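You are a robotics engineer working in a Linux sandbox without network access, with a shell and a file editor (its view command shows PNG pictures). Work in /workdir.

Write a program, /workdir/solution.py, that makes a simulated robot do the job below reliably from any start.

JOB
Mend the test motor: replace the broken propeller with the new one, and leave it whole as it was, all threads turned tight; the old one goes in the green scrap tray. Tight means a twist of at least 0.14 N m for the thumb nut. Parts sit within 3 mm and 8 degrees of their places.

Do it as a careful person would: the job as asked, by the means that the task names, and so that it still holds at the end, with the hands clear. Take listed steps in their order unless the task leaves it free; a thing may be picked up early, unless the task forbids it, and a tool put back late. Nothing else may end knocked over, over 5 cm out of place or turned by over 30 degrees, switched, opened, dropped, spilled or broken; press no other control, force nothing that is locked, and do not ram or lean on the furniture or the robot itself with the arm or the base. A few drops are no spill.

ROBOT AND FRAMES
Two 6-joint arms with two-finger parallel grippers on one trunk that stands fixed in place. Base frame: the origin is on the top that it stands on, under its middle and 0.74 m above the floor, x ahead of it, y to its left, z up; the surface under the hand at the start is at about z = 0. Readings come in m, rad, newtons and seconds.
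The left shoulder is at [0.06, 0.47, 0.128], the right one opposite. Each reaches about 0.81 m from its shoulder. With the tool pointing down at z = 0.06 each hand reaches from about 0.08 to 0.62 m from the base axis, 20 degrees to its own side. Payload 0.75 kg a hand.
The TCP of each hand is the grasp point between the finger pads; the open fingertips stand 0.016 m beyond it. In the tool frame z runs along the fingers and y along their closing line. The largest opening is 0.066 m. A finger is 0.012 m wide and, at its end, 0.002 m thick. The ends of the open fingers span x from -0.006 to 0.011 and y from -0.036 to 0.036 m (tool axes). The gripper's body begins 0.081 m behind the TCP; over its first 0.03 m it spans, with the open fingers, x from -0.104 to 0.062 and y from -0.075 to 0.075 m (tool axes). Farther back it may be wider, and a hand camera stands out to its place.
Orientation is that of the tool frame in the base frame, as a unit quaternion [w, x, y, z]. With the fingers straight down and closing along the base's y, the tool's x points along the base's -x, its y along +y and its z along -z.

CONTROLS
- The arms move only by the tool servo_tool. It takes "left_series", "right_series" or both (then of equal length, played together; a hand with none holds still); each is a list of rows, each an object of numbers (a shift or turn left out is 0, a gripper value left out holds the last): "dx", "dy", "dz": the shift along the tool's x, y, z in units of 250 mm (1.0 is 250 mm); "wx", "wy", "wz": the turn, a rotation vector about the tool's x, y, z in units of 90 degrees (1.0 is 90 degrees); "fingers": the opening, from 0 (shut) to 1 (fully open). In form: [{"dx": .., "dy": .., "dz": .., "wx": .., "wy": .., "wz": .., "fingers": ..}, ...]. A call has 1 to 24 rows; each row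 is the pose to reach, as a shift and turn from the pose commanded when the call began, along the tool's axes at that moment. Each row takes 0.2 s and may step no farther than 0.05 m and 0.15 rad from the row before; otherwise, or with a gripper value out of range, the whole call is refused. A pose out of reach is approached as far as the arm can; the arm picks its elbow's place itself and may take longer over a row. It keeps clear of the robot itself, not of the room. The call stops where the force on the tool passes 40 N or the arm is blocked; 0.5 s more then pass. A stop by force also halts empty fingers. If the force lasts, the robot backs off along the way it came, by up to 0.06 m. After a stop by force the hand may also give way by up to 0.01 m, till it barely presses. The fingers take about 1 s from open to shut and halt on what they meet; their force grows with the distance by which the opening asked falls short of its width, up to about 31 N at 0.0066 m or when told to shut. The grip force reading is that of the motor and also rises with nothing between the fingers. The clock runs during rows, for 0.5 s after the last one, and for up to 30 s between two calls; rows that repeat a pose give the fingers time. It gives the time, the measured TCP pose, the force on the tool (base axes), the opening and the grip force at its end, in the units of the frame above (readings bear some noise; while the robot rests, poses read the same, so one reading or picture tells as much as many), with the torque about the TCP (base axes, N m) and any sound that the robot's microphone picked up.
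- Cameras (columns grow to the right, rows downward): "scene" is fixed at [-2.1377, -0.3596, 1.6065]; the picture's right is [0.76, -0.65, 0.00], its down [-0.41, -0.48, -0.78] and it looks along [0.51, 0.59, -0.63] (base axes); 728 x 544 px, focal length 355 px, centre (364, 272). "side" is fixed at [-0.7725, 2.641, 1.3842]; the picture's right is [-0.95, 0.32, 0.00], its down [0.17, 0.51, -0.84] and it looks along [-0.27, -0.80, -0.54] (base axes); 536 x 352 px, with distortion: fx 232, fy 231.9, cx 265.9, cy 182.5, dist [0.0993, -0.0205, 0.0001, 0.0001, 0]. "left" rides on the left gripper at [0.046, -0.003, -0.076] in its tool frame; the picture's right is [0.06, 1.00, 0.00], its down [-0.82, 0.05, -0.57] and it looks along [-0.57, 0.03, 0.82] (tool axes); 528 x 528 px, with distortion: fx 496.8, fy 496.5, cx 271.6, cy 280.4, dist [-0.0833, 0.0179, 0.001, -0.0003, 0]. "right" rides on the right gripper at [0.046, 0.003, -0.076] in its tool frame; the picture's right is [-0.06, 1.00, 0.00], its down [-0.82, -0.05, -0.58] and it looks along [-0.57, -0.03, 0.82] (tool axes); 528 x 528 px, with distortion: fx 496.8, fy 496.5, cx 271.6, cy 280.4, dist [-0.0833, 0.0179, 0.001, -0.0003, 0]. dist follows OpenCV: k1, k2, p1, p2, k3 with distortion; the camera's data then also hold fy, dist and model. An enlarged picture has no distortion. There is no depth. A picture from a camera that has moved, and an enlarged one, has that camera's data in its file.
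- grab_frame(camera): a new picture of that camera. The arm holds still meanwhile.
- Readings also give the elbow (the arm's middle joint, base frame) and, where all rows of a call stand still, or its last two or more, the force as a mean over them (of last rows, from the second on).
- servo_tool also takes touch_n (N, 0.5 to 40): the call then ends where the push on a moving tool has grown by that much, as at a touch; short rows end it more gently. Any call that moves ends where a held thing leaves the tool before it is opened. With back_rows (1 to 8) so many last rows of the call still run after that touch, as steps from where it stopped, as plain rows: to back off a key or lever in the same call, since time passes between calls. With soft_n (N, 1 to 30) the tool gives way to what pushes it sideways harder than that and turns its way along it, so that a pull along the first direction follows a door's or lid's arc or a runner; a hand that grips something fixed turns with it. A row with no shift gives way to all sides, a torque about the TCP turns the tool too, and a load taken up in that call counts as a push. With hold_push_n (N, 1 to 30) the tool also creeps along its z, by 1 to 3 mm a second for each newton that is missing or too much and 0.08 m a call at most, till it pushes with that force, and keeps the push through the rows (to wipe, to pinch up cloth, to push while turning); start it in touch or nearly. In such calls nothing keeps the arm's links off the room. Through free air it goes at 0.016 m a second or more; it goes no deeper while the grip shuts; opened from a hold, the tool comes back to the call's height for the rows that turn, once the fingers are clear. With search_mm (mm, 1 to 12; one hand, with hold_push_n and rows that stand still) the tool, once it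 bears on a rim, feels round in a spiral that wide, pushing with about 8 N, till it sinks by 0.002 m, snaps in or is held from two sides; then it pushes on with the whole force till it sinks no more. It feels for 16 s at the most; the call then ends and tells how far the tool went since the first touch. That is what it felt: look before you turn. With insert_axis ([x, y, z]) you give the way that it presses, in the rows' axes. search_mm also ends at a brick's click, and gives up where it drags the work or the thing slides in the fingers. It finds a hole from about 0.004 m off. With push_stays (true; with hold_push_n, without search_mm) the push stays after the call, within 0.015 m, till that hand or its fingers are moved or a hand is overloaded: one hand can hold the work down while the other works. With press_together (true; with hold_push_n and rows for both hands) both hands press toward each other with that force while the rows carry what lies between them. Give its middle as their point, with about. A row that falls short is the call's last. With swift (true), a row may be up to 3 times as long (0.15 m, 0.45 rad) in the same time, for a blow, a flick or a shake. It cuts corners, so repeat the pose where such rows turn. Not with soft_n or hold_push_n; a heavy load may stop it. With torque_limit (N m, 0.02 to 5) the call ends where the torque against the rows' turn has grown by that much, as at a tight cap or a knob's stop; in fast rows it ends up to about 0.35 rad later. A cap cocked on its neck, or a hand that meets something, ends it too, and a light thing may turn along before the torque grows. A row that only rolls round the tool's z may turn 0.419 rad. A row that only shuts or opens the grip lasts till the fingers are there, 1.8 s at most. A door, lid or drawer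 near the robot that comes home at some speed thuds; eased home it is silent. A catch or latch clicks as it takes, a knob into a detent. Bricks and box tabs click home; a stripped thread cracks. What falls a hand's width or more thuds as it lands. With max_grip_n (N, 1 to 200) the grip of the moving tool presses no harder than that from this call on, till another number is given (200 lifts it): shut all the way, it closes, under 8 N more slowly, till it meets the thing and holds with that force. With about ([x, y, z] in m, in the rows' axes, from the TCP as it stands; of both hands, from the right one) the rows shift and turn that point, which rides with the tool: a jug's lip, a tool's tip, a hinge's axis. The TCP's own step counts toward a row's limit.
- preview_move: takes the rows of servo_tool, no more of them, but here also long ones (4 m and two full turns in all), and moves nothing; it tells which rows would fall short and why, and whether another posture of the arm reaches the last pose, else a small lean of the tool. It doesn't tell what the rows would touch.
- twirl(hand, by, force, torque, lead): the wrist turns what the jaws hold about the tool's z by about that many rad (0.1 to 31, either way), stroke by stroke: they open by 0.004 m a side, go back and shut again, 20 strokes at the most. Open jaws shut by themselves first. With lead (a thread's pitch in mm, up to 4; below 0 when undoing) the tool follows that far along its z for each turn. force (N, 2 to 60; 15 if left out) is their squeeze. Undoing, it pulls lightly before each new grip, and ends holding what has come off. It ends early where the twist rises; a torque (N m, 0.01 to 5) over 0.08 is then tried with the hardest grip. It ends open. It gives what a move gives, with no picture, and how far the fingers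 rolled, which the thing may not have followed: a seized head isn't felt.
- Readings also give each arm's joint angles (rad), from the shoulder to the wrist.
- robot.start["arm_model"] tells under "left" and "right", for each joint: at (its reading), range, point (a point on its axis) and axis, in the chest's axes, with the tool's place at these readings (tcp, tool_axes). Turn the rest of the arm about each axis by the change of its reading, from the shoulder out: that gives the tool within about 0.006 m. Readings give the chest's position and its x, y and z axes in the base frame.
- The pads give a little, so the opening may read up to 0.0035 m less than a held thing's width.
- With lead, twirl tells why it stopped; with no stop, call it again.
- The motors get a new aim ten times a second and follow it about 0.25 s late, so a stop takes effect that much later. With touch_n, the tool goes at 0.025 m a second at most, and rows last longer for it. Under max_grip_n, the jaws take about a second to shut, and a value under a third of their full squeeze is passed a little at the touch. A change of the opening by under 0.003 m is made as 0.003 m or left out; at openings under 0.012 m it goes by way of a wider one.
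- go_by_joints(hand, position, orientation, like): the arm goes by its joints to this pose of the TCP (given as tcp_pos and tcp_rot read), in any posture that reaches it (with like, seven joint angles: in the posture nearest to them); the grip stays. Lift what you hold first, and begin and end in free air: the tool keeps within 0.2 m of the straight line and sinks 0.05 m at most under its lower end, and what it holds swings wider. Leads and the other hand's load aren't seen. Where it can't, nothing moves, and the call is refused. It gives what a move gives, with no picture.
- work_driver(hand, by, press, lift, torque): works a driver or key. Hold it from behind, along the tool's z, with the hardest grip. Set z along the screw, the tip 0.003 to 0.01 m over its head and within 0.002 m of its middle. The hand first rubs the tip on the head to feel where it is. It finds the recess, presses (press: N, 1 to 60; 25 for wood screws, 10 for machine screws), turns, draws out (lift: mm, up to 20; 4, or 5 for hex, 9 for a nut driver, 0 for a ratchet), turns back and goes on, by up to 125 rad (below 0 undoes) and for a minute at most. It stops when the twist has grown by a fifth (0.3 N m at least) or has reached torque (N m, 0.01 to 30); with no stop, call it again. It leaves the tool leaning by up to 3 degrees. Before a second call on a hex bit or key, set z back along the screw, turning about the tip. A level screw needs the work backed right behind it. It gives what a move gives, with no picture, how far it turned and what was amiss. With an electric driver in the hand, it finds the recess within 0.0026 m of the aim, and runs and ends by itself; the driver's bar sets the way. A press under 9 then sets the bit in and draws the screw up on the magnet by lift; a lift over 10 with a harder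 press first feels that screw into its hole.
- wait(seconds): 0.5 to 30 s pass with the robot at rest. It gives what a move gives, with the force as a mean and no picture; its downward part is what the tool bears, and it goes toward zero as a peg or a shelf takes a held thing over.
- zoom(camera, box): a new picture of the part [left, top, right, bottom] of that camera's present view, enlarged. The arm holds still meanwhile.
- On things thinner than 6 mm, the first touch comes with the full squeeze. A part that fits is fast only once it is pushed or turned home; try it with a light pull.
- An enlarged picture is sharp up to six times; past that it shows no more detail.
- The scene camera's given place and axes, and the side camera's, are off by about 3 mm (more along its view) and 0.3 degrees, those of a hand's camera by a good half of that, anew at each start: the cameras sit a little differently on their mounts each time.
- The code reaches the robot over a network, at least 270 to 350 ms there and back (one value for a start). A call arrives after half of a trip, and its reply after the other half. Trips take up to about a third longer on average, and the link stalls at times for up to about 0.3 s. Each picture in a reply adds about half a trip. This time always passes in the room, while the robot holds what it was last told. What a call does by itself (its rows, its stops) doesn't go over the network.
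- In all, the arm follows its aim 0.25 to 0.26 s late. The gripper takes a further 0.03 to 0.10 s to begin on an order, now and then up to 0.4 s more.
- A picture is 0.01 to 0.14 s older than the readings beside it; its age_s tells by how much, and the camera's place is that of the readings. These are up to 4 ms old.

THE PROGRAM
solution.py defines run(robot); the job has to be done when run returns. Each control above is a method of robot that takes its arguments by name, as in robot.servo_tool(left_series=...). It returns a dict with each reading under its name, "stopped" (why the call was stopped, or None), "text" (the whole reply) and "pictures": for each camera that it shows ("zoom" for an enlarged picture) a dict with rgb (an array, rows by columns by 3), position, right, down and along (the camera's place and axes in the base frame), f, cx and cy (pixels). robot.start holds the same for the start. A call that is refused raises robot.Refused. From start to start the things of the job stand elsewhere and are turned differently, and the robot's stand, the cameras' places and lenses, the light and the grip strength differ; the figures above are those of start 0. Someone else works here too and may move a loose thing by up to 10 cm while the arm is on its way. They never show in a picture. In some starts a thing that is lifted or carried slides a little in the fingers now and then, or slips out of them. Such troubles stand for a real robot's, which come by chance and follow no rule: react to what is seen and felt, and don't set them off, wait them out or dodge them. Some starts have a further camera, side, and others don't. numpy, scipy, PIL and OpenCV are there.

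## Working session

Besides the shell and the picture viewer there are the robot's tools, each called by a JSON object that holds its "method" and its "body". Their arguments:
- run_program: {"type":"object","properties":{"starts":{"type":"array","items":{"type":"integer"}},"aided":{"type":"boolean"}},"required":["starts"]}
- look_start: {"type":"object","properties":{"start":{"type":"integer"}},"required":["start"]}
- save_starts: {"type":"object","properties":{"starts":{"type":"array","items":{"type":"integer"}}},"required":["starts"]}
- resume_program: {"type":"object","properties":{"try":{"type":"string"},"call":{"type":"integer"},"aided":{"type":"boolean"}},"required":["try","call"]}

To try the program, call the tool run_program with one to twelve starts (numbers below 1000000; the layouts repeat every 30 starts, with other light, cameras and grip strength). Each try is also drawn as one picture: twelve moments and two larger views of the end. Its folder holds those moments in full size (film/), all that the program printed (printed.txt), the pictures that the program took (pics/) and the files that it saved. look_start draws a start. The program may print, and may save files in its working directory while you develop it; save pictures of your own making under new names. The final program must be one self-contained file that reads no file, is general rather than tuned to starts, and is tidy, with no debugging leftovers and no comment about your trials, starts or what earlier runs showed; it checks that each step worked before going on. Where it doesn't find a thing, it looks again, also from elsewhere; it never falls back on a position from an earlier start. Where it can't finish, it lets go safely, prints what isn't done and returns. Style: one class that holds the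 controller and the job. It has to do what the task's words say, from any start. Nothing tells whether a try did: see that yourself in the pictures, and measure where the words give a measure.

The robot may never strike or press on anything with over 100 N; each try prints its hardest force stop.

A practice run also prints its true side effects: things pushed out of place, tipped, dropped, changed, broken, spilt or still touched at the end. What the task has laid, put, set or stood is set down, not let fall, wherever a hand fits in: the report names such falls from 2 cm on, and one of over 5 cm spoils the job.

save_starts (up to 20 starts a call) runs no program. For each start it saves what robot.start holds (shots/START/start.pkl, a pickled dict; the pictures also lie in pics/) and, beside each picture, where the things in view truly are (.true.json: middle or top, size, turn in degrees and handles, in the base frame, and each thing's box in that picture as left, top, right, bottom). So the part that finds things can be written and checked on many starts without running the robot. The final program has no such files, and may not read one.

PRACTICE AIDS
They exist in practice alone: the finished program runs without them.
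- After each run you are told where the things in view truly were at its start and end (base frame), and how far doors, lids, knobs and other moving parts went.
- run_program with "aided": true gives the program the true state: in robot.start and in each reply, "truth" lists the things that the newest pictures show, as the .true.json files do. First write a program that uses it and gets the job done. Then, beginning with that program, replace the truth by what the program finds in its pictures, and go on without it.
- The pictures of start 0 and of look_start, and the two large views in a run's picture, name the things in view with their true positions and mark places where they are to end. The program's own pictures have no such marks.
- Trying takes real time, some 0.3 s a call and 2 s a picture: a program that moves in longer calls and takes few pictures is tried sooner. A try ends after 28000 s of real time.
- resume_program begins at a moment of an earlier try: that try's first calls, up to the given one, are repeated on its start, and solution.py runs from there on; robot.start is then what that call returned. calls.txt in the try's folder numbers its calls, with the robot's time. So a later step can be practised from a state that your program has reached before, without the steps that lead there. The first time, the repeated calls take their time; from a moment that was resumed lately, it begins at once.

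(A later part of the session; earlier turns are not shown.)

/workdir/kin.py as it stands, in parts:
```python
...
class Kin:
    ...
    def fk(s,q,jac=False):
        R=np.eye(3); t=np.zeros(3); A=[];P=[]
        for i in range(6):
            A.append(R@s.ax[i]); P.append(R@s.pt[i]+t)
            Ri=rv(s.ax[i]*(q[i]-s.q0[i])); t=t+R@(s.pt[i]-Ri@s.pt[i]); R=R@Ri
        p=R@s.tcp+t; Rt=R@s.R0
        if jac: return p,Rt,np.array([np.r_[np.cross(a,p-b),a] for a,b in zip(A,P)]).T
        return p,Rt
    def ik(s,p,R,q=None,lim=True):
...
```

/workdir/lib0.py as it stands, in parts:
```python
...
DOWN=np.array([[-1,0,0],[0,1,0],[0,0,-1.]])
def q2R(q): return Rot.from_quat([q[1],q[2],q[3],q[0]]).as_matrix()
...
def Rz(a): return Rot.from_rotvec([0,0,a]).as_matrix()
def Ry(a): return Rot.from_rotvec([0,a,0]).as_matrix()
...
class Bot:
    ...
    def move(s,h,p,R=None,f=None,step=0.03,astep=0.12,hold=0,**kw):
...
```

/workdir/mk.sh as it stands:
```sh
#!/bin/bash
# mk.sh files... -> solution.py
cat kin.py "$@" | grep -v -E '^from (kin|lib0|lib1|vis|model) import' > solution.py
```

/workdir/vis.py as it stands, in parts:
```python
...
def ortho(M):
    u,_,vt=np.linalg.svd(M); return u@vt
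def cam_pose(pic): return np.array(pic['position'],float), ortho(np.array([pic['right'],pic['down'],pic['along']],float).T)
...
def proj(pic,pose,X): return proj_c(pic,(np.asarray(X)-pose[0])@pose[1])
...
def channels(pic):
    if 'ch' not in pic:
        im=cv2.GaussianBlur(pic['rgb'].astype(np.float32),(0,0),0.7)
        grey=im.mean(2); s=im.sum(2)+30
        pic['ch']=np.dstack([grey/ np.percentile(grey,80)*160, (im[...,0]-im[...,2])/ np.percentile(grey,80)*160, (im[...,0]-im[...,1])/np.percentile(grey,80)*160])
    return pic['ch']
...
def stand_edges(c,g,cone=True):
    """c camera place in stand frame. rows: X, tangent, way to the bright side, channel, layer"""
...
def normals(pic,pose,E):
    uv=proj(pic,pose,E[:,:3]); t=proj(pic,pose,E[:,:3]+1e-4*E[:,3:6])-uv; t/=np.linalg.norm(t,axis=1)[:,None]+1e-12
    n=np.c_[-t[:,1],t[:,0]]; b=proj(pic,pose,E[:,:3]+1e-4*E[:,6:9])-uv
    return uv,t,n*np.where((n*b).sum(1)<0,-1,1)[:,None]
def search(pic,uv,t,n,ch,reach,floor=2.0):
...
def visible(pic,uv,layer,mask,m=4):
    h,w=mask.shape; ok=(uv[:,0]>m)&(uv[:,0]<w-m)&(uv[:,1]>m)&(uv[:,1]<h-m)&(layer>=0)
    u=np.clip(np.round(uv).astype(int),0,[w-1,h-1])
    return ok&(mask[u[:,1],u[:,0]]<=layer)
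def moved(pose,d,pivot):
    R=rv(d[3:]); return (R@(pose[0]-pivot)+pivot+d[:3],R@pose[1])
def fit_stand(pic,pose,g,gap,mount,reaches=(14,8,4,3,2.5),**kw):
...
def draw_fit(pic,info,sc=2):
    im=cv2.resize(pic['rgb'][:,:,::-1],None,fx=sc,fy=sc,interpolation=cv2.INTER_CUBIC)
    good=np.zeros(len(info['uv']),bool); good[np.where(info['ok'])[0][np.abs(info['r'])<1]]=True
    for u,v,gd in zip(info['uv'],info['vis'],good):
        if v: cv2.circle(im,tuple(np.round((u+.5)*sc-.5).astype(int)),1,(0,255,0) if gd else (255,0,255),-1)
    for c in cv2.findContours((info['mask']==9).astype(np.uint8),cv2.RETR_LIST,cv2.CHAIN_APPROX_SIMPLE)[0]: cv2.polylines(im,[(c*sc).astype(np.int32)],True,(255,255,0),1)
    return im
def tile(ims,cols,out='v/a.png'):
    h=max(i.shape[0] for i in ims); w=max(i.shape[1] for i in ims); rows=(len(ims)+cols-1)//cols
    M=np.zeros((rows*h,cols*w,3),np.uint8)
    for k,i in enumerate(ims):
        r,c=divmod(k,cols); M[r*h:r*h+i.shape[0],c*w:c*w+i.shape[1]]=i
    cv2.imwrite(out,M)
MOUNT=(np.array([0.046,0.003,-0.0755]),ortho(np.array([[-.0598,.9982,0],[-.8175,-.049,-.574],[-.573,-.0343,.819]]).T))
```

```bash
cd /workdir; cat > ba2.py <<'E'
import pickle,numpy as np,sys
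import vis
from vis import *
from kin import *
np.set_printoptions(precision=2,suppress=True,linewidth=170)
L=pickle.load(open('runs/004_start0/log.pkl','rb'))
g,P=pickle.load(open('v/ba1.pkl','rb'))
gam=float(sys.argv[1]); free=sys.argv[2]
O=np.array([0.39,-0.04,0])
idx=[0,1,2,4,5,6,7,11,12,13,14,15,16,17,18,19,20]
for i in idx:
    pic=L[i]['pic']; pic['rgb']=255*(pic['rgb']/255.)**gam
g.update(df=0,dcx=0,dcy=0,dk=0,dfy=0,bias=0)
keys=[k for k in g if k not in('d1','b2','rt','d0','b1','c0','hb') and (free=='f' or k not in ('df','dcx','dcy','dk','dfy'))]
piv=np.array([0,0,.08])
def mod(pic,g):
    p=dict(pic); p['f']=pic['f']*(1+g['df']); p['fy']=pic['fy']*(1+g['df']+g['dfy']); p['cx']=pic['cx']+500*g['dcx']; p['cy']=pic['cy']+500*g['dcy']; p['dist']=pic['dist']+[g['dk'],0,0,0,0]; return p
for rnd in range(5):
    I={}
    for i in idx:
        channels(L[i]['pic']); P[i],I[i]=fit_stand(mod(L[i]['pic'],g),P[i],g,L[i]['rd']['right_finger_gap'],MOUNT,reaches=(3,))
    nk=len(keys); N=nk+6*len(idx); H=np.zeros((N,N)); B=np.zeros(N); allr=[]; cls=[]
    for j,i in enumerate(idx):
        def f(gg,pose,E=None):
            if E is None: E=stand_edges(P[i][0],gg)[I[i]['ok']]
            return ((proj(mod(L[i]['pic'],gg),pose,E[:,:3])-I[i]['tgt'])*I[i]['n']).sum(1)+gg['bias']*500*(E[:,9]==0)
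        r=f(g,P[i]); E0=stand_edges(P[i][0],g)[I[i]['ok']]; J=np.zeros((len(r),N))
        for a,k in enumerate(keys): J[:,a]=(f({**g,k:g[k]+1e-5},P[i])-r)/1e-5
        for a in range(6): J[:,nk+6*j+a]=(f(g,moved(P[i],np.eye(6)[a]*1e-5,piv),E0)-r)/1e-5
        w=1/(1+(r/.5)**2); H+=J.T@(w[:,None]*J); B+=J.T@(w*r); allr+=list(r)
    H+=np.eye(N)*1e1
    x=-np.linalg.solve(H,B)
    g.update({k:g[k]+v for k,v in zip(keys,x)})
    for j,i in enumerate(idx): P[i]=moved(P[i],x[nk+6*j:][:6],piv)
allr=np.array(allr)
print({k:round(float(v)*1000,2) for k,v in g.items()},np.median(np.abs(allr)),np.log(1+(allr/.5)**2).mean())
st=pickle.load(open('shots/0/start.pkl','rb')); K=Kin(st['arm_model']['right'],st['chest position'])
rows=[];ys=[]
for i in idx:
    p,R=cam_pose(L[i]['pic']); q=np.array(L[i]['rd']['right_joint angles'])[K.idx]; tp,tR,J=K.fk(q,True)
    Jc=J.copy(); Jc[:3]+=np.cross(J[3:].T,p-tp).T
    M=np.zeros((6,6)); M[:3,:3]=tR; M[3:,3:]=tR
    tau=J[2]
    rows.append(np.c_[Jc,M,Jc[:,[1,2,4]]*tau[[1,2,4]],np.r_[np.eye(3),np.zeros((3,3))]]); ys.append(np.r_[P[i][0]+O-p,Rot.from_matrix(P[i][1]@R.T).as_rotvec()])
W=np.r_[[1/.0003]*3,[1/.002]*3]
for name,sd in (('offsets+mount',[.03]*6+[.002]*3+[.01]*3+[1e-6]*3+[1e-6]*3),('+sag',[.03]*6+[.002]*3+[.01]*3+[.1]*3+[1e-6]*3),('+shift',[.03]*6+[.002]*3+[.01]*3+[.1]*3+[.005]*3)):
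    A=np.vstack([r*W[:,None] for r in rows]+[np.diag(1/np.array(sd))]); y=np.concatenate([v*W for v in ys]+[np.zeros(len(sd))])
    x=np.linalg.lstsq(A,y,rcond=None)[0]; res=np.array([v-r@x for r,v in zip(rows,ys)])
    print(name,np.degrees(x[:6]),x[6:9]*1000,np.degrees(x[9:12]),x[12:15],x[15:]*1000,'rms',res.std(0)*np.r_[[1000]*3,[57.3]*3])
E
for a in "1 n" "2.2 n" "1 f" "2.2 f"; do echo "== $a"; python3 ba2.py $a; done
```

```text
== 1 n
{'bx': 55.32, 'by': 70.39, 'hb': 18.0, 'h0': 1.69, 'bc': 2.57, 'mw': 28.0, 'm0': 60.37, 'm1': 63.86, 'rb': 21.04, 'b0': 72.24, 'b1': 96.0, 'b2': 102.0, 'rt': 17.0, 'rd': 21.15, 'd0': 108.0, 'd1': 113.0, 'c0': 129.0, 'cr0': 20.98, 'cr1': 21.01, 'cr2': 19.91, 'cr3': 15.77, 'cr4': 9.97, 'cr5': 3.74, 'df': 0.0, 'dcx': 0.0, 'dcy': 0.0, 'dk': 0.0, 'dfy': 0.0, 'bias': -0.4} 0.16471904359407755 0.28446077850733026
offsets+mount [-0.36 -0.5   0.45  1.2  -0.66  0.78] [ 0.77  0.95 -4.36] [ 0.06  0.02 -0.16] [-0.  0. -0.] [-0. -0. -0.] rms [1.15 0.46 0.9  0.07 0.27 0.14]
+sag [-0.36 -1.06  1.15  1.2  -0.7   0.76] [ 0.74  1.01 -4.42] [ 0.08  0.03 -0.15] [-0.02  0.04 -0.06] [-0. -0. -0.] rms [1.17 0.44 0.83 0.05 0.27 0.13]
+shift [ 0.   -0.21 -0.8   1.24 -0.7   1.11] [ 0.41  1.72 -4.22] [ 0.12  0.02 -0.14] [-0.01 -0.04 -0.01] [ 1.15 -4.57  2.16] rms [1.   0.56 0.79 0.05 0.28 0.13]
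== 2.2 n
{'bx': 56.52, 'by': 71.73, 'hb': 18.0, 'h0': -0.65, 'bc': 5.46, 'mw': 28.5, 'm0': 59.87, 'm1': 62.79, 'rb': 21.75, 'b0': 71.74, 'b1': 96.0, 'b2': 102.0, 'rt': 17.0, 'rd': 21.06, 'd0': 108.0, 'd1': 113.0, 'c0': 129.0, 'cr0': 21.51, 'cr1': 21.83, 'cr2': 20.7, 'cr3': 16.64, 'cr4': 10.87, 'cr5': 5.37, 'df': 0.0, 'dcx': 0.0, 'dcy': 0.0, 'dk': 0.0, 'dfy': 0.0, 'bias': -0.04} 0.18235770499145595 0.38232956248687106
offsets+mount [-0.33 -0.49  0.17  1.14 -0.41  0.68] [ 4.03  0.98 -5.23] [ 0.03 -0.18 -0.05] [-0. -0. -0.] [-0. -0.  0.] rms [0.58 0.34 1.17 0.04 0.18 0.14]
+sag [-0.32 -1.81 -1.37  1.12 -0.37  0.69] [ 3.95  1.03 -4.96] [ 0.03 -0.15 -0.06] [-0.05 -0.09 -0.04] [-0. -0.  0.] rms [0.57 0.36 1.02 0.08 0.19 0.13]
+shift [-0.19 -1.43 -1.85  1.14 -0.46  0.85] [ 3.91  1.21 -4.19] [ 0.04 -0.17 -0.08] [-0.04 -0.11 -0.03] [ 0.42 -1.62  2.05] rms [0.54 0.41 1.01 0.07 0.2  0.12]
== 1 f
{'bx': 55.4, 'by': 70.5, 'hb': 18.0, 'h0': 1.19, 'bc': 3.88, 'mw': 27.79, 'm0': 60.51, 'm1': 63.58, 'rb': 20.88, 'b0': 72.19, 'b1': 96.0, 'b2': 102.0, 'rt': 17.0, 'rd': 20.95, 'd0': 108.0, 'd1': 113.0, 'c0': 129.0, 'cr0': 20.75, 'cr1': 20.82, 'cr2': 19.74, 'cr3': 15.7, 'cr4': 10.01, 'cr5': 3.92, 'df': -9.92, 'dcx': -0.44, 'dcy': 13.75, 'dk': -11.35, 'dfy': -6.38, 'bias': -0.69} 0.1819061851575164 0.3081038476025787
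offsets+mount [-0.3  -0.51  0.53  1.16 -0.74  0.9 ] [-2.29  0.76 -2.1 ] [ 0.16 -0.54 -0.21] [-0.  0. -0.] [-0. -0. -0.] rms [0.92 0.53 0.56 0.08 0.2  0.09]
+sag [-0.31 -0.42  2.05  1.17 -0.79  0.87] [-2.27  0.81 -2.3 ] [ 0.17 -0.55 -0.19] [ 0.    0.09 -0.06] [-0. -0. -0.] rms [0.91 0.49 0.56 0.06 0.2  0.08]
+shift [-0.03  0.25  0.12  1.19 -0.7   1.11] [-2.66  1.44 -2.88] [ 0.21 -0.54 -0.15] [ 0.01  0.01 -0.01] [ 0.7  -3.8   0.52] rms [0.75 0.5  0.52 0.07 0.19 0.09]
== 2.2 f
{'bx': 56.43, 'by': 71.6, 'hb': 18.0, 'h0': -0.67, 'bc': 5.54, 'mw': 28.42, 'm0': 59.91, 'm1': 62.77, 'rb': 21.67, 'b0': 71.74, 'b1': 96.0, 'b2': 102.0, 'rt': 17.0, 'rd': 20.97, 'd0': 108.0, 'd1': 113.0, 'c0': 129.0, 'cr0': 21.42, 'cr1': 21.76, 'cr2': 20.63, 'cr3': 16.61, 'cr4': 10.86, 'cr5': 5.4, 'df': -1.37, 'dcx': -2.66, 'dcy': 4.43, 'dk': -2.81, 'dfy': -1.87, 'bias': -0.07} 0.1791789754752428 0.38223057571771746
offsets+mount [-0.32 -0.5   0.23  1.12 -0.45  0.77] [ 3.22  0.89 -4.79] [ 0.16 -0.36 -0.04] [-0. -0. -0.] [-0. -0.  0.] rms [0.51 0.32 1.1  0.05 0.17 0.13]
+sag [-0.31 -1.67 -1.15  1.1  -0.42  0.78] [ 3.14  0.94 -4.54] [ 0.16 -0.33 -0.05] [-0.04 -0.08 -0.04] [-0. -0.  0.] rms [0.5  0.36 0.96 0.08 0.18 0.12]
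+shift [-0.2  -1.27 -1.72  1.11 -0.5   0.91] [ 3.07  1.1  -3.92] [ 0.17 -0.34 -0.07] [-0.04 -0.1  -0.03] [ 0.16 -1.59  1.88] rms [0.48 0.38 0.95 0.07 0.18 0.11]
```

```bash
cd /workdir; cat > e3.py <<'E'
def run(robot):
    b=Bot(robot); h='right'; rec=[]
    def mv(p,R=DOWN,**kw):
        b.move(h,p,R,**kw); rec.append((b.cmd[h],{k:v for k,v in b.last.items() if k not in('pictures','truth')}))
    b.move('left',[0.28,0.22,0.28],DOWN)
    mv([0.30,-0.16,0.2]); 
    p=np.array([0.45,-0.12,0.17]); mv([0.45,-0.16,0.19]); mv(p)
    for ax in range(3):
        e=np.eye(3)[ax]
        for d in list(np.arange(1,9)*1.5)+list(12-np.arange(1,17)*1.5)+[0]:
            mv(p+e*d/1000)
    for a in (.01,.02,.03,.04,.03,.02,.01,0,-.01,-.02,0): mv(p,Rz(a)@DOWN)
    for a in (.01,.02,.03,.04,.03,.02,.01,0,-.01,-.02,0): mv(p,Ry(a)@DOWN)
    for i in range(4): mv(p)
    for i in range(3): mv(p,hold=6)
    pickle.dump(rec,open('rec.pkl','wb'))
E
./mk.sh lib0.py e3.py
```

```text
(no output)
```

{"method": "run_program", "body": {"starts": [0,5]}}

```text
start 0: the program ran to its end; ended at 121 s after 108 calls; force stops 0; side effects: none; picture: runs/005_start0/film.png
truly, at the start (base frame, m): drive plate middle [0.39, -0.04, 0.111], turned -90.0 degrees; new propeller middle [0.262, -0.224, 0.03], turned 34.0 degrees; spinner cone middle [0.39, -0.04, 0.154], turned -90.0 degrees; broken propeller middle [0.39, -0.033, 0.119], turned -90.0 degrees; scrap top [0.35, 0.19, 0.004], turned -90.0 degrees; peg block middle [0.262, -0.224, 0.016], turned 34.0 degrees; green scrap tray middle [0.35, 0.19, 0.018], turned -90.0 degrees; motor test stand middle [0.39, -0.04, 0.079], turned -90.0 degrees; receiver pack middle [0.32, 0.36, 0.015], turned -86.0 degrees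; leaflet middle [0.609, -0.009, 0.133], turned -92.0 degrees; radio receiver middle [0.44, 0.36, 0.01], turned -93.0 degrees
truly, at the end (base frame, m): new propeller middle [0.262, -0.224, 0.03], turned 34.0 degrees; spinner cone middle [0.39, -0.04, 0.154], turned -90.0 degrees; broken propeller middle [0.39, -0.033, 0.119], turned -90.0 degrees; scrap top [0.35, 0.19, 0.004], turned -90.0 degrees; motor test stand middle [0.39, -0.04, 0.079], turned -90.0 degrees; leaflet middle [0.609, -0.009, 0.133], turned -92.0 degrees; peg block middle [0.262, -0.224, 0.016], turned 34.0 degrees; green scrap tray middle [0.35, 0.19, 0.018], turned -90.0 degrees; receiver pack middle [0.32, 0.36, 0.015], turned -86.0 degrees; radio receiver middle [0.44, 0.36, 0.01], turned -93.0 degrees; small parts board middle [0.26, 0.572, 0.012], turned -90.0 degrees
 0. -0.  0.] F=[-6.9, -5.2, -1.8] T=[0.01, -0.07, -0.08] gap=0.066 gf=0.0 stop=None
[102.7] move right p=[ 447.5 -117.8  170.4] p-cmd=[-2.5  2.2  0.4] rerr=[0.   0.11 0.  ] F=[-7.5, -6.1, -2.7] T=[0.0, -0.07, -0.06] gap=0.066 gf=0.0 stop=None
[103.7] move right p=[ 448.5 -118.3  170.4] p-cmd=[-1.5  1.7  0.4] rerr=[-0.11  0.57  0.  ] F=[-6.4, -4.3, -1.7] T=[0.0, 0.04, -0.09] gap=0.066 gf=0.2 stop=None
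[104.8] move right p=[ 449.9 -117.2  167.2] p-cmd=[-0.1  2.8 -2.8] rerr=[-0.    0.69 -0.11] F=[4.5, 4.4, 2.9] T=[-0.04, 0.07, -0.08] gap=0.066 gf=0.0 stop=None
[105.8] move right p=[ 451.1 -118.   162.1] p-cmd=[ 1.1  2.  -7.9] rerr=[-0.23  1.15 -0.11] F=[6.8, 5.7, 2.3] T=[0.02, 0.09, -0.01] gap=0.066 gf=0.1 stop=None
[106.9] move right p=[ 452.8 -119.4  159.7] p-cmd=[  2.8   0.6 -10.3] rerr=[-0.46  1.15 -0.23] F=[8.7, 7.2, 2.4] T=[-0.04, 0.1, 0.01] gap=0.066 gf=0.1 stop=None
[108.0] move right p=[ 453.7 -120.4  160.1] p-cmd=[ 3.7 -0.4 -9.9] rerr=[-0.69  1.15 -0.35] F=[7.6, 6.8, 1.8] T=[0.01, 0.05, 0.06] gap=0.066 gf=0.1 stop=None
[109.1] move right p=[ 454.  -120.2  160.2] p-cmd=[ 4.  -0.2 -9.8] rerr=[-0.46  1.38 -0.23] F=[8.2, 7.0, 1.7] T=[0.0, 0.05, 0.05] gap=0.066 gf=0.0 stop=None
[110.2] move right p=[ 452.  -121.4  164.4] p-cmd=[ 2.  -1.4 -5.6] rerr=[-0.8   0.57 -0.23] F=[-2.9, -3.1, -2.6] T=[0.0, -0.05, 0.04] gap=0.066 gf=0.0 stop=None
[111.3] move right p=[ 452.  -121.3  164.8] p-cmd=[ 2.  -1.3 -5.2] rerr=[-0.69  0.57 -0.23] F=[-3.9, -3.5, -3.0] T=[0.01, -0.08, 0.05] gap=0.066 gf=0.1 stop=None
[112.3] move right p=[ 452.  -121.1  164.9] p-cmd=[ 2.  -1.1 -5.1] rerr=[-0.69  0.57 -0.23] F=[-3.0, -2.5, -2.6] T=[-0.01, -0.09, 0.03] gap=0.066 gf=0.0 stop=None
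[113.4] move right p=[ 452.  -120.9  165.1] p-cmd=[ 2.  -0.9 -4.9] rerr=[-0.69  0.57 -0.23] F=[-3.2, -3.5, -2.8] T=[-0.01, -0.05, 0.04] gap=0.066 gf=0.0 stop=None
[114.4] move right p=[ 451.7 -120.7  165.3] p-cmd=[ 1.7 -0.7 -4.7] rerr=[-0.57  0.57 -0.23] F=[-0.7, -1.0, -0.7] T=[-0.05, -0.03, 0.03] gap=0.066 gf=0.0 stop=None
[116.7] move right p=[ 451.6 -120.5  165.6] p-cmd=[ 1.6 -0.5 -4.4] rerr=[-0.46  0.57 -0.23] F=[-0.6, -0.7, -0.7] T=[-0.02, -0.04, 0.03] gap=0.066 gf=0.0 stop=None
[119.0] move right p=[ 451.6 -120.4  165.8] p-cmd=[ 1.6 -0.4 -4.2] rerr=[-0.46  0.46 -0.23] F=[-1.0, -1.3, -1.3] T=[-0.03, -0.02, 0.01] gap=0.066 gf=0.2 stop=None
[121.2] move right p=[ 451.4 -120.   166. ] p-cmd=[ 1.4  0.  -4. ] rerr=[-0.46  0.46 -0.23] F=[-0.8, -0.3, -1.6] T=[-0.04, -0.03, 0.02] gap=0.066 gf=0.1 stop=None

start 5: the program ran to its end; ended at 125 s after 108 calls; force stops 0; side effects: none; picture: runs/005_start5/film.png
truly, at the start (base frame, m): drive plate middle [0.39, -0.04, 0.111], turned -90.0 degrees; new propeller middle [0.253, -0.251, 0.03], turned -2.0 degrees; spinner cone middle [0.39, -0.04, 0.154], turned -90.0 degrees; broken propeller middle [0.39, -0.033, 0.119], turned -90.0 degrees; scrap top [0.35, 0.19, 0.004], turned -90.0 degrees; peg block middle [0.253, -0.251, 0.016], turned -2.0 degrees; green scrap tray middle [0.35, 0.19, 0.018], turned -90.0 degrees; motor test stand middle [0.39, -0.04, 0.079], turned -90.0 degrees; receiver pack middle [0.32, 0.36, 0.015], turned -86.0 degrees; leaflet middle [0.614, -0.016, 0.133], turned -88.0 degrees; radio receiver middle [0.44, 0.36, 0.01], turned -93.0 degrees
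truly, at the end (base frame, m): drive plate middle [0.39, -0.04, 0.111], turned -90.0 degrees; new propeller middle [0.253, -0.251, 0.03], turned -2.0 degrees; spinner cone middle [0.39, -0.04, 0.154], turned -90.0 degrees; broken propeller middle [0.39, -0.033, 0.119], turned -90.0 degrees; scrap top [0.35, 0.19, 0.004], turned -90.0 degrees; motor test stand middle [0.39, -0.04, 0.079], turned -90.0 degrees; leaflet middle [0.614, -0.016, 0.133], turned -88.0 degrees; green scrap tray middle [0.35, 0.19, 0.018], turned -90.0 degrees; peg block middle [0.253, -0.251, 0.016], turned -2.0 degrees; receiver pack middle [0.32, 0.36, 0.015], turned -86.0 degrees; radio receiver middle [0.44, 0.36, 0.01], turned -93.0 degrees; clamp bar middle [0.26, 0.49, 0.022], turned -90.0 degrees; small parts board middle [0.26, 0.573, 0.012], turned -90.0 degrees
.5, -6.3, -2.9] T=[0.02, -0.04, -0.06] gap=0.0661 gf=0.1 stop=None
[105.7] move right p=[ 448.  -117.5  169.6] p-cmd=[-2.   2.5 -0.4] rerr=[-0.35  0.11 -0.11] F=[-7.9, -6.8, -2.3] T=[-0.02, -0.08, -0.06] gap=0.0661 gf=0.0 stop=None
[106.8] move right p=[ 449.1 -116.3  167.9] p-cmd=[-0.9  3.7 -2.1] rerr=[-0.    0.34 -0.11] F=[2.5, 3.6, 2.7] T=[-0.03, 0.09, -0.03] gap=0.0661 gf=0.1 stop=None
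[107.8] move right p=[ 450.3 -117.   162.2] p-cmd=[ 0.3  3.  -7.8] rerr=[-0.35  0.69 -0.23] F=[6.5, 6.1, 2.0] T=[-0.03, 0.09, -0.06] gap=0.0661 gf=0.1 stop=None
[108.9] move right p=[ 450.8 -118.3  159.1] p-cmd=[  0.8   1.7 -10.9] rerr=[-0.46  1.03 -0.23] F=[8.3, 7.2, 3.0] T=[-0.02, 0.08, -0.02] gap=0.0661 gf=0.0 stop=None
[110.0] move right p=[ 451.7 -118.6  159.8] p-cmd=[  1.7   1.4 -10.2] rerr=[-0.46  1.26 -0.34] F=[8.1, 8.7, 1.9] T=[-0.04, 0.09, 0.05] gap=0.0661 gf=0.0 stop=None
[111.0] move right p=[ 453.  -120.4  159.5] p-cmd=[  3.   -0.4 -10.5] rerr=[-0.69  1.03 -0.35] F=[7.9, 6.8, 1.6] T=[-0.05, 0.06, 0.04] gap=0.0661 gf=0.2 stop=None
[112.2] move right p=[ 453.  -120.7  159.8] p-cmd=[  3.   -0.7 -10.2] rerr=[-0.68  1.38 -0.35] F=[8.4, 6.2, 1.5] T=[0.01, 0.07, -0.04] gap=0.0661 gf=0.1 stop=None
[113.3] move right p=[ 450.9 -120.4  159.8] p-cmd=[  0.9  -0.4 -10.2] rerr=[-0.69  0.69 -0.23] F=[2.9, 2.6, -1.3] T=[-0.01, -0.05, 0.03] gap=0.0661 gf=0.1 stop=None
[114.3] move right p=[ 450.8 -120.4  160. ] p-cmd=[  0.8  -0.4 -10. ] rerr=[-0.57  0.69 -0.23] F=[2.6, 2.2, -1.3] T=[0.03, -0.08, 0.02] gap=0.0661 gf=0.0 stop=None
[115.4] move right p=[ 450.7 -120.4  160.2] p-cmd=[ 0.7 -0.4 -9.8] rerr=[-0.57  0.69 -0.23] F=[1.2, 1.3, -0.7] T=[-0.02, -0.08, 0.0] gap=0.0661 gf=0.0 stop=None
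[116.6] move right p=[ 450.8 -120.4  160.5] p-cmd=[ 0.8 -0.4 -9.5] rerr=[-0.57  0.69 -0.23] F=[3.2, 1.3, -1.0] T=[0.0, -0.08, 0.0] gap=0.0661 gf=0.1 stop=None
[117.7] move right p=[ 450.8 -120.4  160.7] p-cmd=[ 0.8 -0.4 -9.3] rerr=[-0.57  0.69 -0.23] F=[2.4, 2.0, -0.1] T=[0.03, -0.03, -0.01] gap=0.0661 gf=0.1 stop=None
[120.0] move right p=[ 450.5 -120.4  161.1] p-cmd=[ 0.5 -0.4 -8.9] rerr=[-0.57  0.57 -0.23] F=[1.9, 1.9, -0.5] T=[-0.03, -0.02, 0.03] gap=0.0661 gf=0.0 stop=None
[122.2] move right p=[ 450.5 -120.3  161.5] p-cmd=[ 0.5 -0.3 -8.5] rerr=[-0.46  0.57 -0.23] F=[3.2, 1.2, -0.3] T=[0.0, -0.06, 0.01] gap=0.0661 gf=0.0 stop=None
[124.5] move right p=[ 450.6 -120.4  161.9] p-cmd=[ 0.6 -0.4 -8.1] rerr=[-0.46  0.57 -0.23] F=[2.3, 2.0, 0.5] T=[0.01, -0.08, 0.01] gap=0.0661 gf=0.2 stop=None
```

```bash
cd /workdir; python3 -c "import matplotlib; print(matplotlib.__version__)"; cat > plot.py <<'E'
import numpy as np,cv2
def plot(series,W=1400,H=170,title=''):
    im=np.full((H,W,3),255,np.uint8); lo=min(np.min(s) for s in series); hi=max(np.max(s) for s in series); hi+=1e-9
    Y=lambda v:H-8-(v-lo)/(hi-lo)*(H-28)
    if lo<0<hi: cv2.line(im,(0,int(Y(0))),(W,int(Y(0))),(200,200,200))
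    for s,c in zip(series,[(200,0,0),(0,0,220),(0,160,0),(0,0,0),(160,0,160)]):
        P=np.c_[np.linspace(5,W-5,len(s)),Y(np.array(s))].astype(np.int32); cv2.polylines(im,[P],False,c,1,cv2.LINE_AA)
        for p in P: cv2.circle(im,tuple(p),2,c,-1)
    cv2.putText(im,f'{title} [{lo:.2f},{hi:.2f}]',(5,14),0,.5,(0,0,0),1); cv2.line(im,(0,H-1),(W,H-1),(0,0,0)); return im
E
python3 - <<'E'
import pickle,numpy as np,cv2
from lib0 import *
from plot import plot
ims=[];S=[]
for st in (0,5):
    s=pickle.load(open(f'shots/{st}/start.pkl','rb')); K=Kin(s['arm_model']['right'],s['chest position'])
    rec=pickle.load(open(f'runs/005_start{st}/rec.pkl','rb'))[2:]
    qc=[];qm=[]
    for (p,R),rd in rec:
        q=np.array(rd['right_joint angles'])[K.idx]; qm.append(q); qc.append(K.ik(p,R,q)[0])
    S.append((np.array(qc)*1000,np.array(qm)*1000))
for j in range(6):
    ims.append(plot([S[0][0][:,j]-S[0][0][0,j],S[0][1][:,j]-S[0][0][0,j],S[1][1][:,j]-S[1][0][0,j]],title=f'joint {j} cmd(blue) meas0(red) meas5(green) mrad'))
cv2.imwrite('v/a.png',np.vstack(ims))
np.set_printoptions(precision=0,suppress=True,linewidth=200)
for qc,qm in S: print(np.percentile(qm-qc,[3,97],axis=0))
E
```

```text
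[[ -8.  -1. -34.  -3.   4.  -9.]
 [  7.  37.   3.   6.  19.   6.]]
[[ -6.   4. -36.  -1.  -3.  -5.]
 [  7.  36.   4.   5.  22.   8.]]Traceback (most recent call last):
  File "<string>", line 1, in <module>
    import matplotlib; print(matplotlib.__version__)
    ^^^^^^^^^^^^^^^^^
ModuleNotFoundError: No module named 'matplotlib'
```

View /workdir/v/a.png

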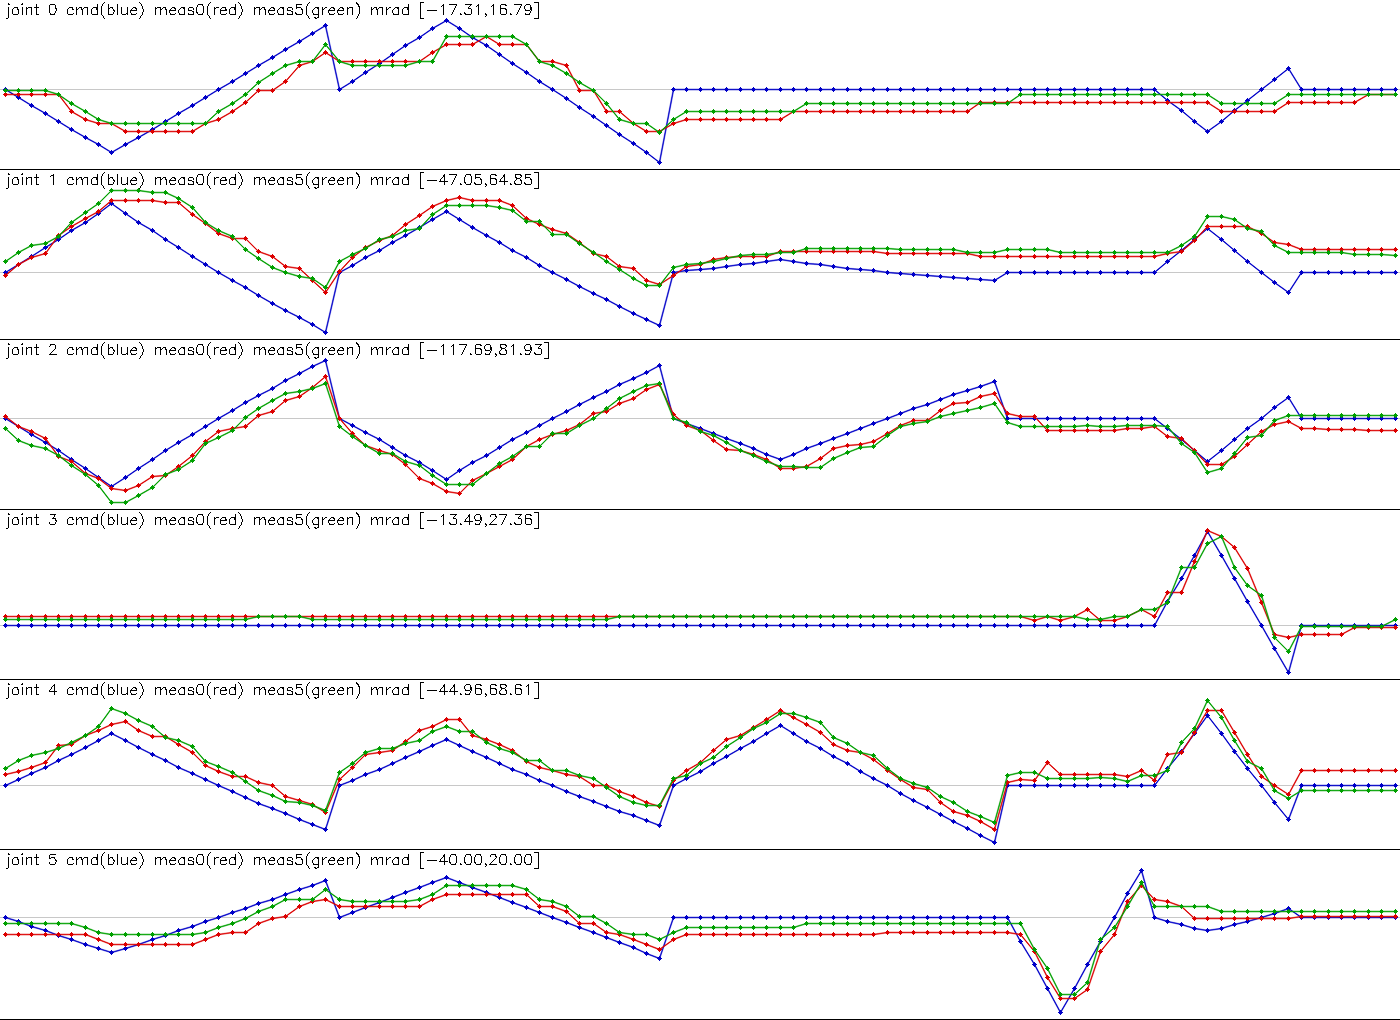

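```bash
cd /workdir; python3 - <<'E'
import pickle,numpy as np,cv2
from lib0 import *
from plot import plot
np.set_printoptions(precision=3,suppress=True,linewidth=200)
ims=[]
for st in (0,5):
    s=pickle.load(open(f'shots/{st}/start.pkl','rb')); K=Kin(s['arm_model']['right'],s['chest position'])
    rec=pickle.load(open(f'runs/005_start{st}/rec.pkl','rb'))[2:]
    le=[];tau=[]
    for (p,R),rd in rec:
        q=np.array(rd['right_joint angles'])[K.idx]
        q2=K.ik(np.array(rd['right_tcp_pos']),q2R(rd['right_tcp_rot']),q)[0]
        le.append(K.ik(p,R,q)[0]-q); J=K.fk(q,True)[2]; tau.append(-J.T@np.r_[rd['right_contact_force'],rd['right_torque']])
    le=np.array(le);tau=np.array(tau)
    for j in range(6):
        a,b=np.polyfit(tau[:,j],le[:,j],1); print(st,j,'kp',round(1/a,1),'bias',round(b*1000,1),'res',round(np.std(le[:,j]-a*tau[:,j]-b)*1000,2),'tau range',np.percentile(tau[:,j],[5,95]))
        if st==0: ims.append(plot([le[:,j]*1000,(a*tau[:,j]+b)*1000],title=f'j{j} lead(blue) from torque(red)'))
cv2.imwrite('v/a.png',np.vstack(ims))
E
```

```text
0 0 kp 136.3 bias 1.7 res 4.13 tau range [-0.483  0.469]
0 1 kp -112.4 bias -17.6 res 8.77 tau range [-1.373  1.083]
0 2 kp 264.8 bias 16.2 res 6.61 tau range [-2.473  2.492]
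0 3 kp 520.9 bias -2.3 res 1.91 tau range [-0.18   0.219]
0 4 kp -972.0 bias -11.5 res 3.88 tau range [-1.86   2.136]
0 5 kp 13.3 bias 1.7 res 2.44 tau range [-0.081  0.09 ]
5 0 kp 327.5 bias 0.5 res 4.15 tau range [-0.401  0.555]
5 1 kp -103.2 bias -18.2 res 6.56 tau range [-1.239  1.109]
5 2 kp 284.6 bias 15.9 res 9.21 tau range [-2.364  2.434]
5 3 kp 494.4 bias -1.9 res 1.44 tau range [-0.185  0.215]
5 4 kp -1340.4 bias -11.0 res 6.06 tau range [-1.917  2.094]
5 5 kp 12.8 bias -1.2 res 2.29 tau range [-0.08   0.078]
```

View /workdir/v/a.png

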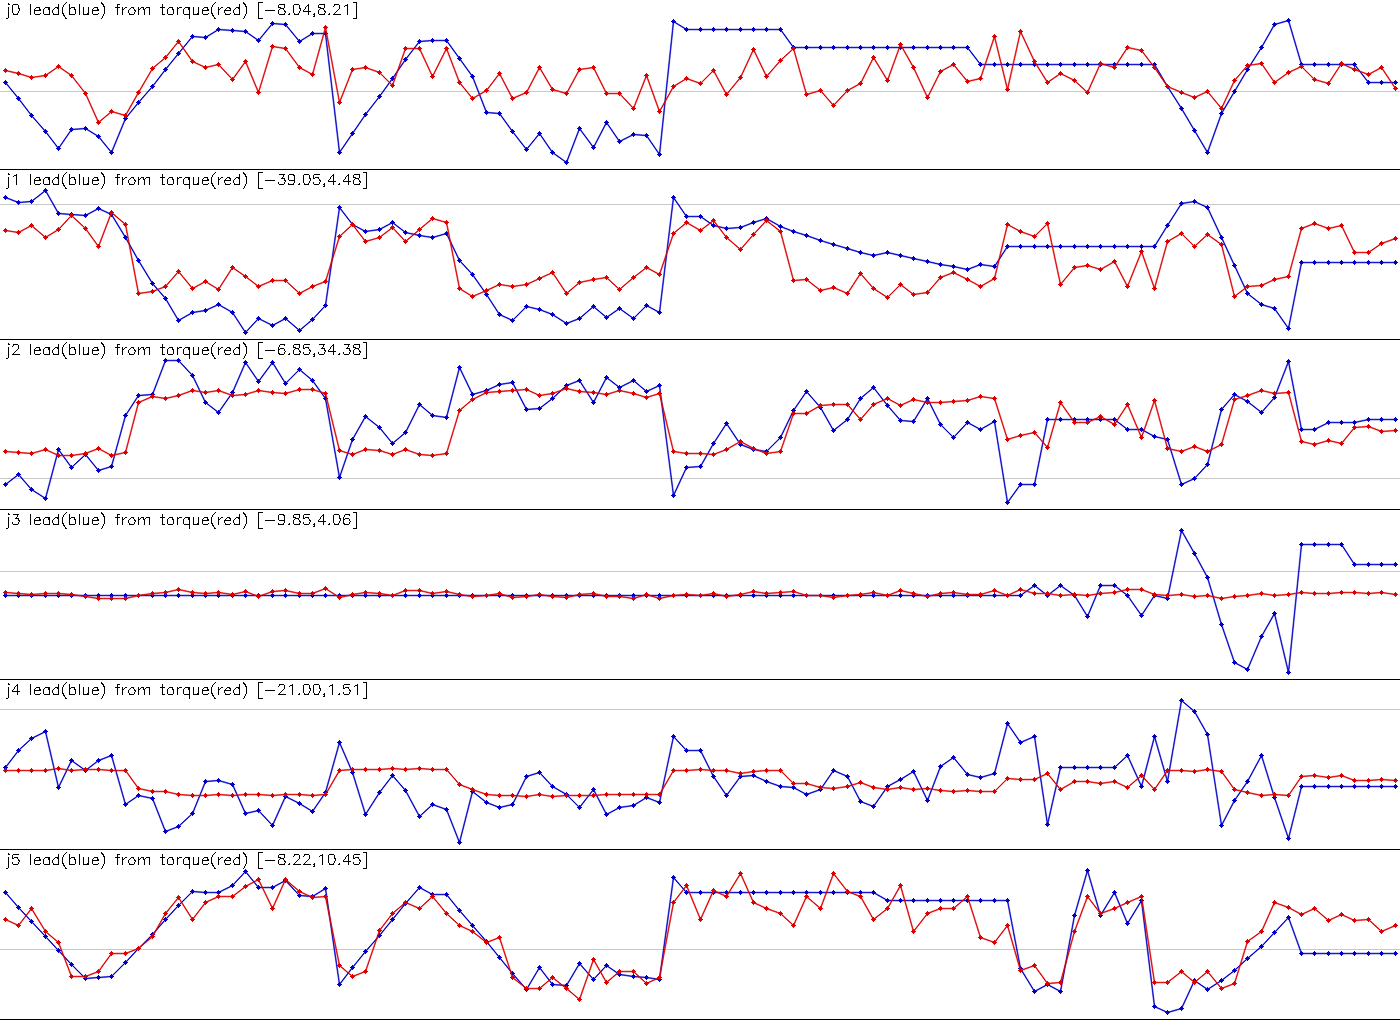

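```bash
cd /workdir; python3 - <<'E'
import pickle,numpy as np,cv2
from lib0 import *
from vis import *
np.set_printoptions(precision=4,suppress=True,linewidth=200)
for h in('right','left'):
    A=[];RR=[]
    for st in range(30):
        s=pickle.load(open(f'shots/{st}/start.pkl','rb')); pic=s['pictures'][h]; p,R=cam_pose(pic)
        m=s['arm_model'][h]; Rt=ortho(np.array(m['tool_axes']).T); pt=np.array(m['tcp'])+s['chest position']
        A.append(np.r_[Rt.T@(p-pt)*1000,(Rt.T@R).T.ravel(),pic['f'],pic['cx'],pic['cy'],pic['dist'][0]])
    print(h,np.mean(A,0),'\n',np.std(A,0))
ims=[]
for st in range(8):
    s=pickle.load(open(f'shots/{st}/start.pkl','rb')); im=s['pictures']['right']['rgb'][:,:,::-1]
    im=(255*(im/255.)**0.6).astype(np.uint8)
    ims.append(cv2.resize(np.hstack([im[140:280,40:140],im[140:280,400:500]]),None,fx=2,fy=2,interpolation=cv2.INTER_CUBIC))
tile(ims,4)
E
```

```text
right [ 46.4507   2.8103 -74.7629  -0.0596   0.9982   0.0001  -0.8167  -0.0487  -0.575   -0.5739  -0.0343   0.8182 496.8    271.6    280.4     -0.0833] 
 [0.3588 0.4212 0.1909 0.0009 0.0001 0.0008 0.0005 0.0009 0.0008 0.0008 0.0008 0.0005 0.     0.     0.     0.    ]
left [ 46.4991  -2.7481 -76.2614   0.06     0.9982   0.0001  -0.8167   0.0491  -0.5749  -0.5739   0.0344   0.8182 496.8    271.6    280.4     -0.0833] 
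 [0.2359 0.3147 0.1547 0.0008 0.     0.0009 0.0005 0.0008 0.0008 0.0008 0.0008 0.0005 0.     0.     0.     0.    ]
```

View /workdir/v/a.png

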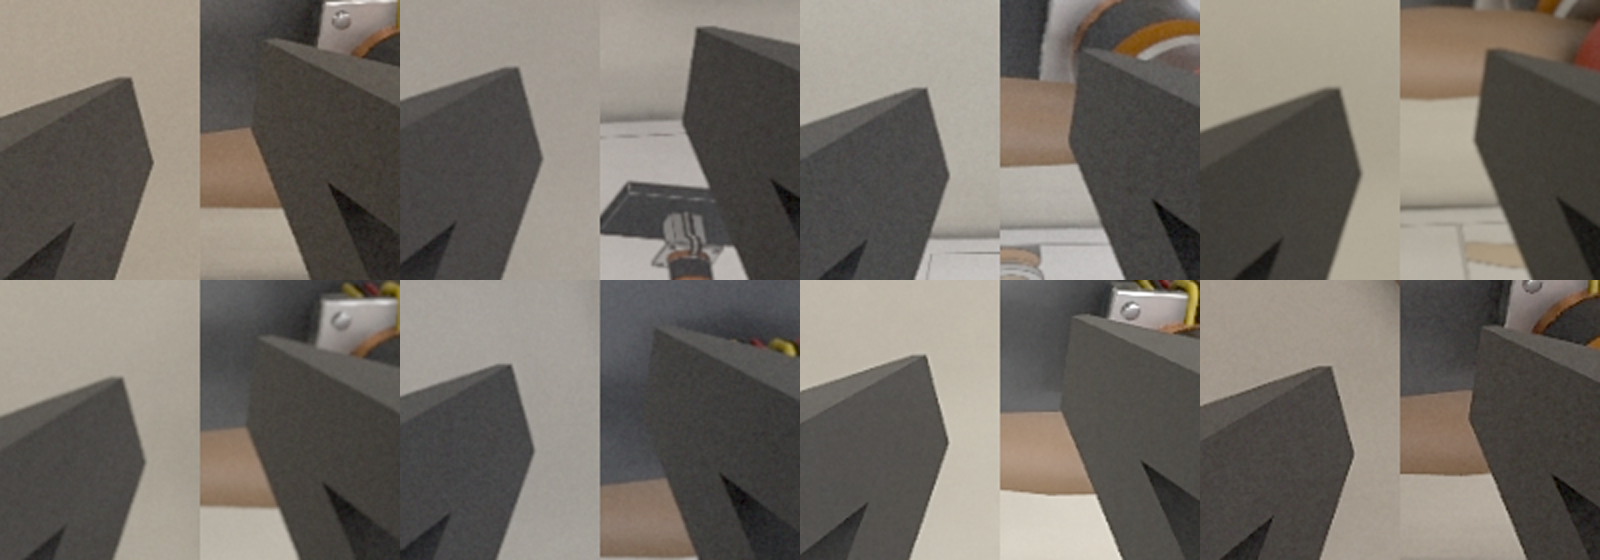

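```bash
cd /workdir; cat >> vis.py <<'E'
def nominal_mount(hand):
    s=1 if hand=='right' else -1
    return (np.array([0.0464,s*0.0028,-0.0755]),ortho(np.array([[-.0598*s,.9982,0],[-.8167,-.0489*s,-.575],[-.5739,-.0344*s,.8182]]).T))
FING=dict(xa=.005,xb=-.005,xc=-.010,xd=.012,yd=.018,xe=.005)
def finger_edges(gap,f):
    out=[]
    for s in(-1,1):
        y=gap/2
        for a,b,t0,t1,n,N in (([f['xa'],y,.016],[f['xb'],y,.016],.15,.85,8,[0,-1,0]),([f['xb'],y,.016],[f['xc'],y,-.02],.08,.8,14,[0,-1,0]),([f['xe'],y+.002,.016],[f['xd'],y+f['yd'],-.014],.1,.6,14,[1,0,1])):
            a=np.array(a)*[1,s,1]; b=np.array(b)*[1,s,1]; t=np.linspace(t0,t1,n)[:,None]
            out.append(np.c_[a+t*(b-a),np.tile((b-a)/np.linalg.norm(b-a),(n,1)),np.tile(np.array(N)*[1,s,1],(n,1)),np.zeros(n),np.full(n,9)])
    return np.vstack(out)
def fit_mount(pic,mount0,gap,f,reaches=(14,8,4,2.5)):
    E=finger_edges(gap,f); d=np.zeros(6); piv=np.zeros(3); prior=np.diag([0.3**2/.0015**2]*3+[.3**2/.002**2]*3)
    for reach in reaches:
        uv,t,n=normals(pic,moved(mount0,d,mount0[0]),E); off,st=search(pic,uv,t,n,E[:,9],reach); ok=(st>0)&visible(pic,uv,E[:,10],np.zeros((528,528)))
        X=E[ok,:3]; tgt=(uv+off[:,None]*n)[ok]; nn=n[ok]; w0=np.minimum(st[ok]/15,1)
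        for it in range(5):
            fn=lambda d:((proj(pic,moved(mount0,d,mount0[0]),X)-tgt)*nn).sum(1)
            r=fn(d); J=np.array([(fn(d+e)-r)/1e-5 for e in np.eye(6)*1e-5]).T; w=w0/(1+(r/max(.4,reach/4))**2)
            H=J.T@(w[:,None]*J)+prior; d=d-np.linalg.solve(H,J.T@(w*r)+prior@d)
    return d,dict(ok=ok,vis=ok,tgt=tgt,n=nn,r=r,w=w,uv=uv,H=H,mask=np.zeros((528,528)),E=E)
E
cat > ba3.py <<'E'
import pickle,numpy as np,cv2
from vis import *
np.set_printoptions(precision=2,suppress=True,linewidth=200)
D=[]
for st in range(30):
    s=pickle.load(open(f'shots/{st}/start.pkl','rb'))
    for h in('right','left'): D.append((st,h,s['pictures'][h],s[h+'_finger_gap']))
L=pickle.load(open('runs/004_start0/log.pkl','rb'))
ex=[(0,'right',L[i]['pic'],L[i]['rd']['right_finger_gap']) for i in (21,22,23,0,1,2)]
f=dict(FING); keys=list(f)
for rnd in range(6):
    R=[fit_mount(pic,nominal_mount(h),gap,f,(16,10,5,3) if rnd<3 else (14,8,4,2.5)) for st,h,pic,gap in D]
    Hs=np.eye(len(keys))*1e3; Bs=np.zeros(len(keys))
    for (st,h,pic,gap),(d,I) in zip(D,R):
        m0=nominal_mount(h)
        fn=lambda d,f:((proj(pic,moved(m0,d,m0[0]),finger_edges(gap,f)[I['ok'],:3])-I['tgt'])*I['n']).sum(1)
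        r=fn(d,f); Jd=np.array([(fn(d+e,f)-r)/1e-5 for e in np.eye(6)*1e-5]).T; Jf=np.array([(fn(d,{**f,k:f[k]+1e-5})-r)/1e-5 for k in keys]).T
        w=1/(1+(r/(2 if rnd<3 else .5))**2); prior=np.diag([0.3**2/.0015**2]*3+[.3**2/.002**2]*3)
        A=Jd.T@(w[:,None]*Jd)+prior; C=Jf.T@(w[:,None]*Jd)
        Hs+=Jf.T@(w[:,None]*Jf)-C@np.linalg.solve(A,C.T); Bs+=Jf.T@(w*r)-C@np.linalg.solve(A,Jd.T@(w*r)+prior@d)
    x=-np.linalg.solve(Hs,Bs); f={k:f[k]+v for k,v in zip(keys,x)}
    print({k:round(float(v)*1000,2) for k,v in f.items()},np.median(np.abs(np.concatenate([I['r'] for d,I in R]))))
for h in('right','left'):
    A=np.array([d for (st,hh,_,_),(d,I) in zip(D,R) if hh==h])*1000; print(h,A.mean(0),A.std(0))
print(R[0][0]*1000)
for st,h,pic,gap in ex:
    d,I=fit_mount(pic,nominal_mount(h),gap,f); print(gap,d*1000,(np.abs(I['r'])<1).sum())
tile([draw_fit(ex[i][2],fit_mount(ex[i][2],nominal_mount('right'),ex[i][3],f)[1],1.5)[150:550] for i in (1,4)],2)
E
python3 ba3.py
```

```text
{'xa': 8.11, 'xb': -2.1, 'xc': -8.01, 'xd': 15.85, 'yd': 6.14, 'xe': 7.82} 0.3631910765937897
{'xa': 13.94, 'xb': -1.73, 'xc': -7.76, 'xd': 17.54, 'yd': 2.47, 'xe': 8.17} 0.21758805837803435
{'xa': 24.76, 'xb': -1.9, 'xc': -7.94, 'xd': 18.24, 'yd': -1.25, 'xe': 8.02} 0.13113562767385864
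{'xa': 21.5, 'xb': -1.88, 'xc': -7.91, 'xd': 18.5, 'yd': -1.99, 'xe': 8.09} 0.18235675677940394
{'xa': 19.8, 'xb': -1.74, 'xc': -7.78, 'xd': 18.87, 'yd': -2.79, 'xe': 8.25} 0.20240217491149898
{'xa': 22.75, 'xb': -1.91, 'xc': -7.95, 'xd': 18.88, 'yd': -3.51, 'xe': 8.08} 0.2199245328896336
right [ 0.21 -1.06  0.19 -2.15  0.05 -9.97] [ 1.03  0.95  1.62  1.64  2.14 10.06]
left [ 0.17  0.49  0.5   1.71 -0.3   5.39] [ 1.41  0.97  2.35  2.61  2.47 10.27]
[  0.74  -1.22  -1.24  -2.17  -0.23 -21.97]
0.066 [ 0.31  0.31 -2.52 -2.91 -0.83  1.78] 62
0.066 [ 0.31  0.31 -2.53 -2.79 -0.76  1.75] 62
0.066 [ 0.34  0.34 -2.52 -2.66 -1.05  1.94] 61
0.066 [ 0.33  0.34 -2.52 -2.66 -0.97  1.95] 62
0.0331 [-1.54  0.8   0.26  7.18  5.95 -0.86] 24
0.017 [-4.86  0.48  9.65  2.73  0.33  0.64] 22
```

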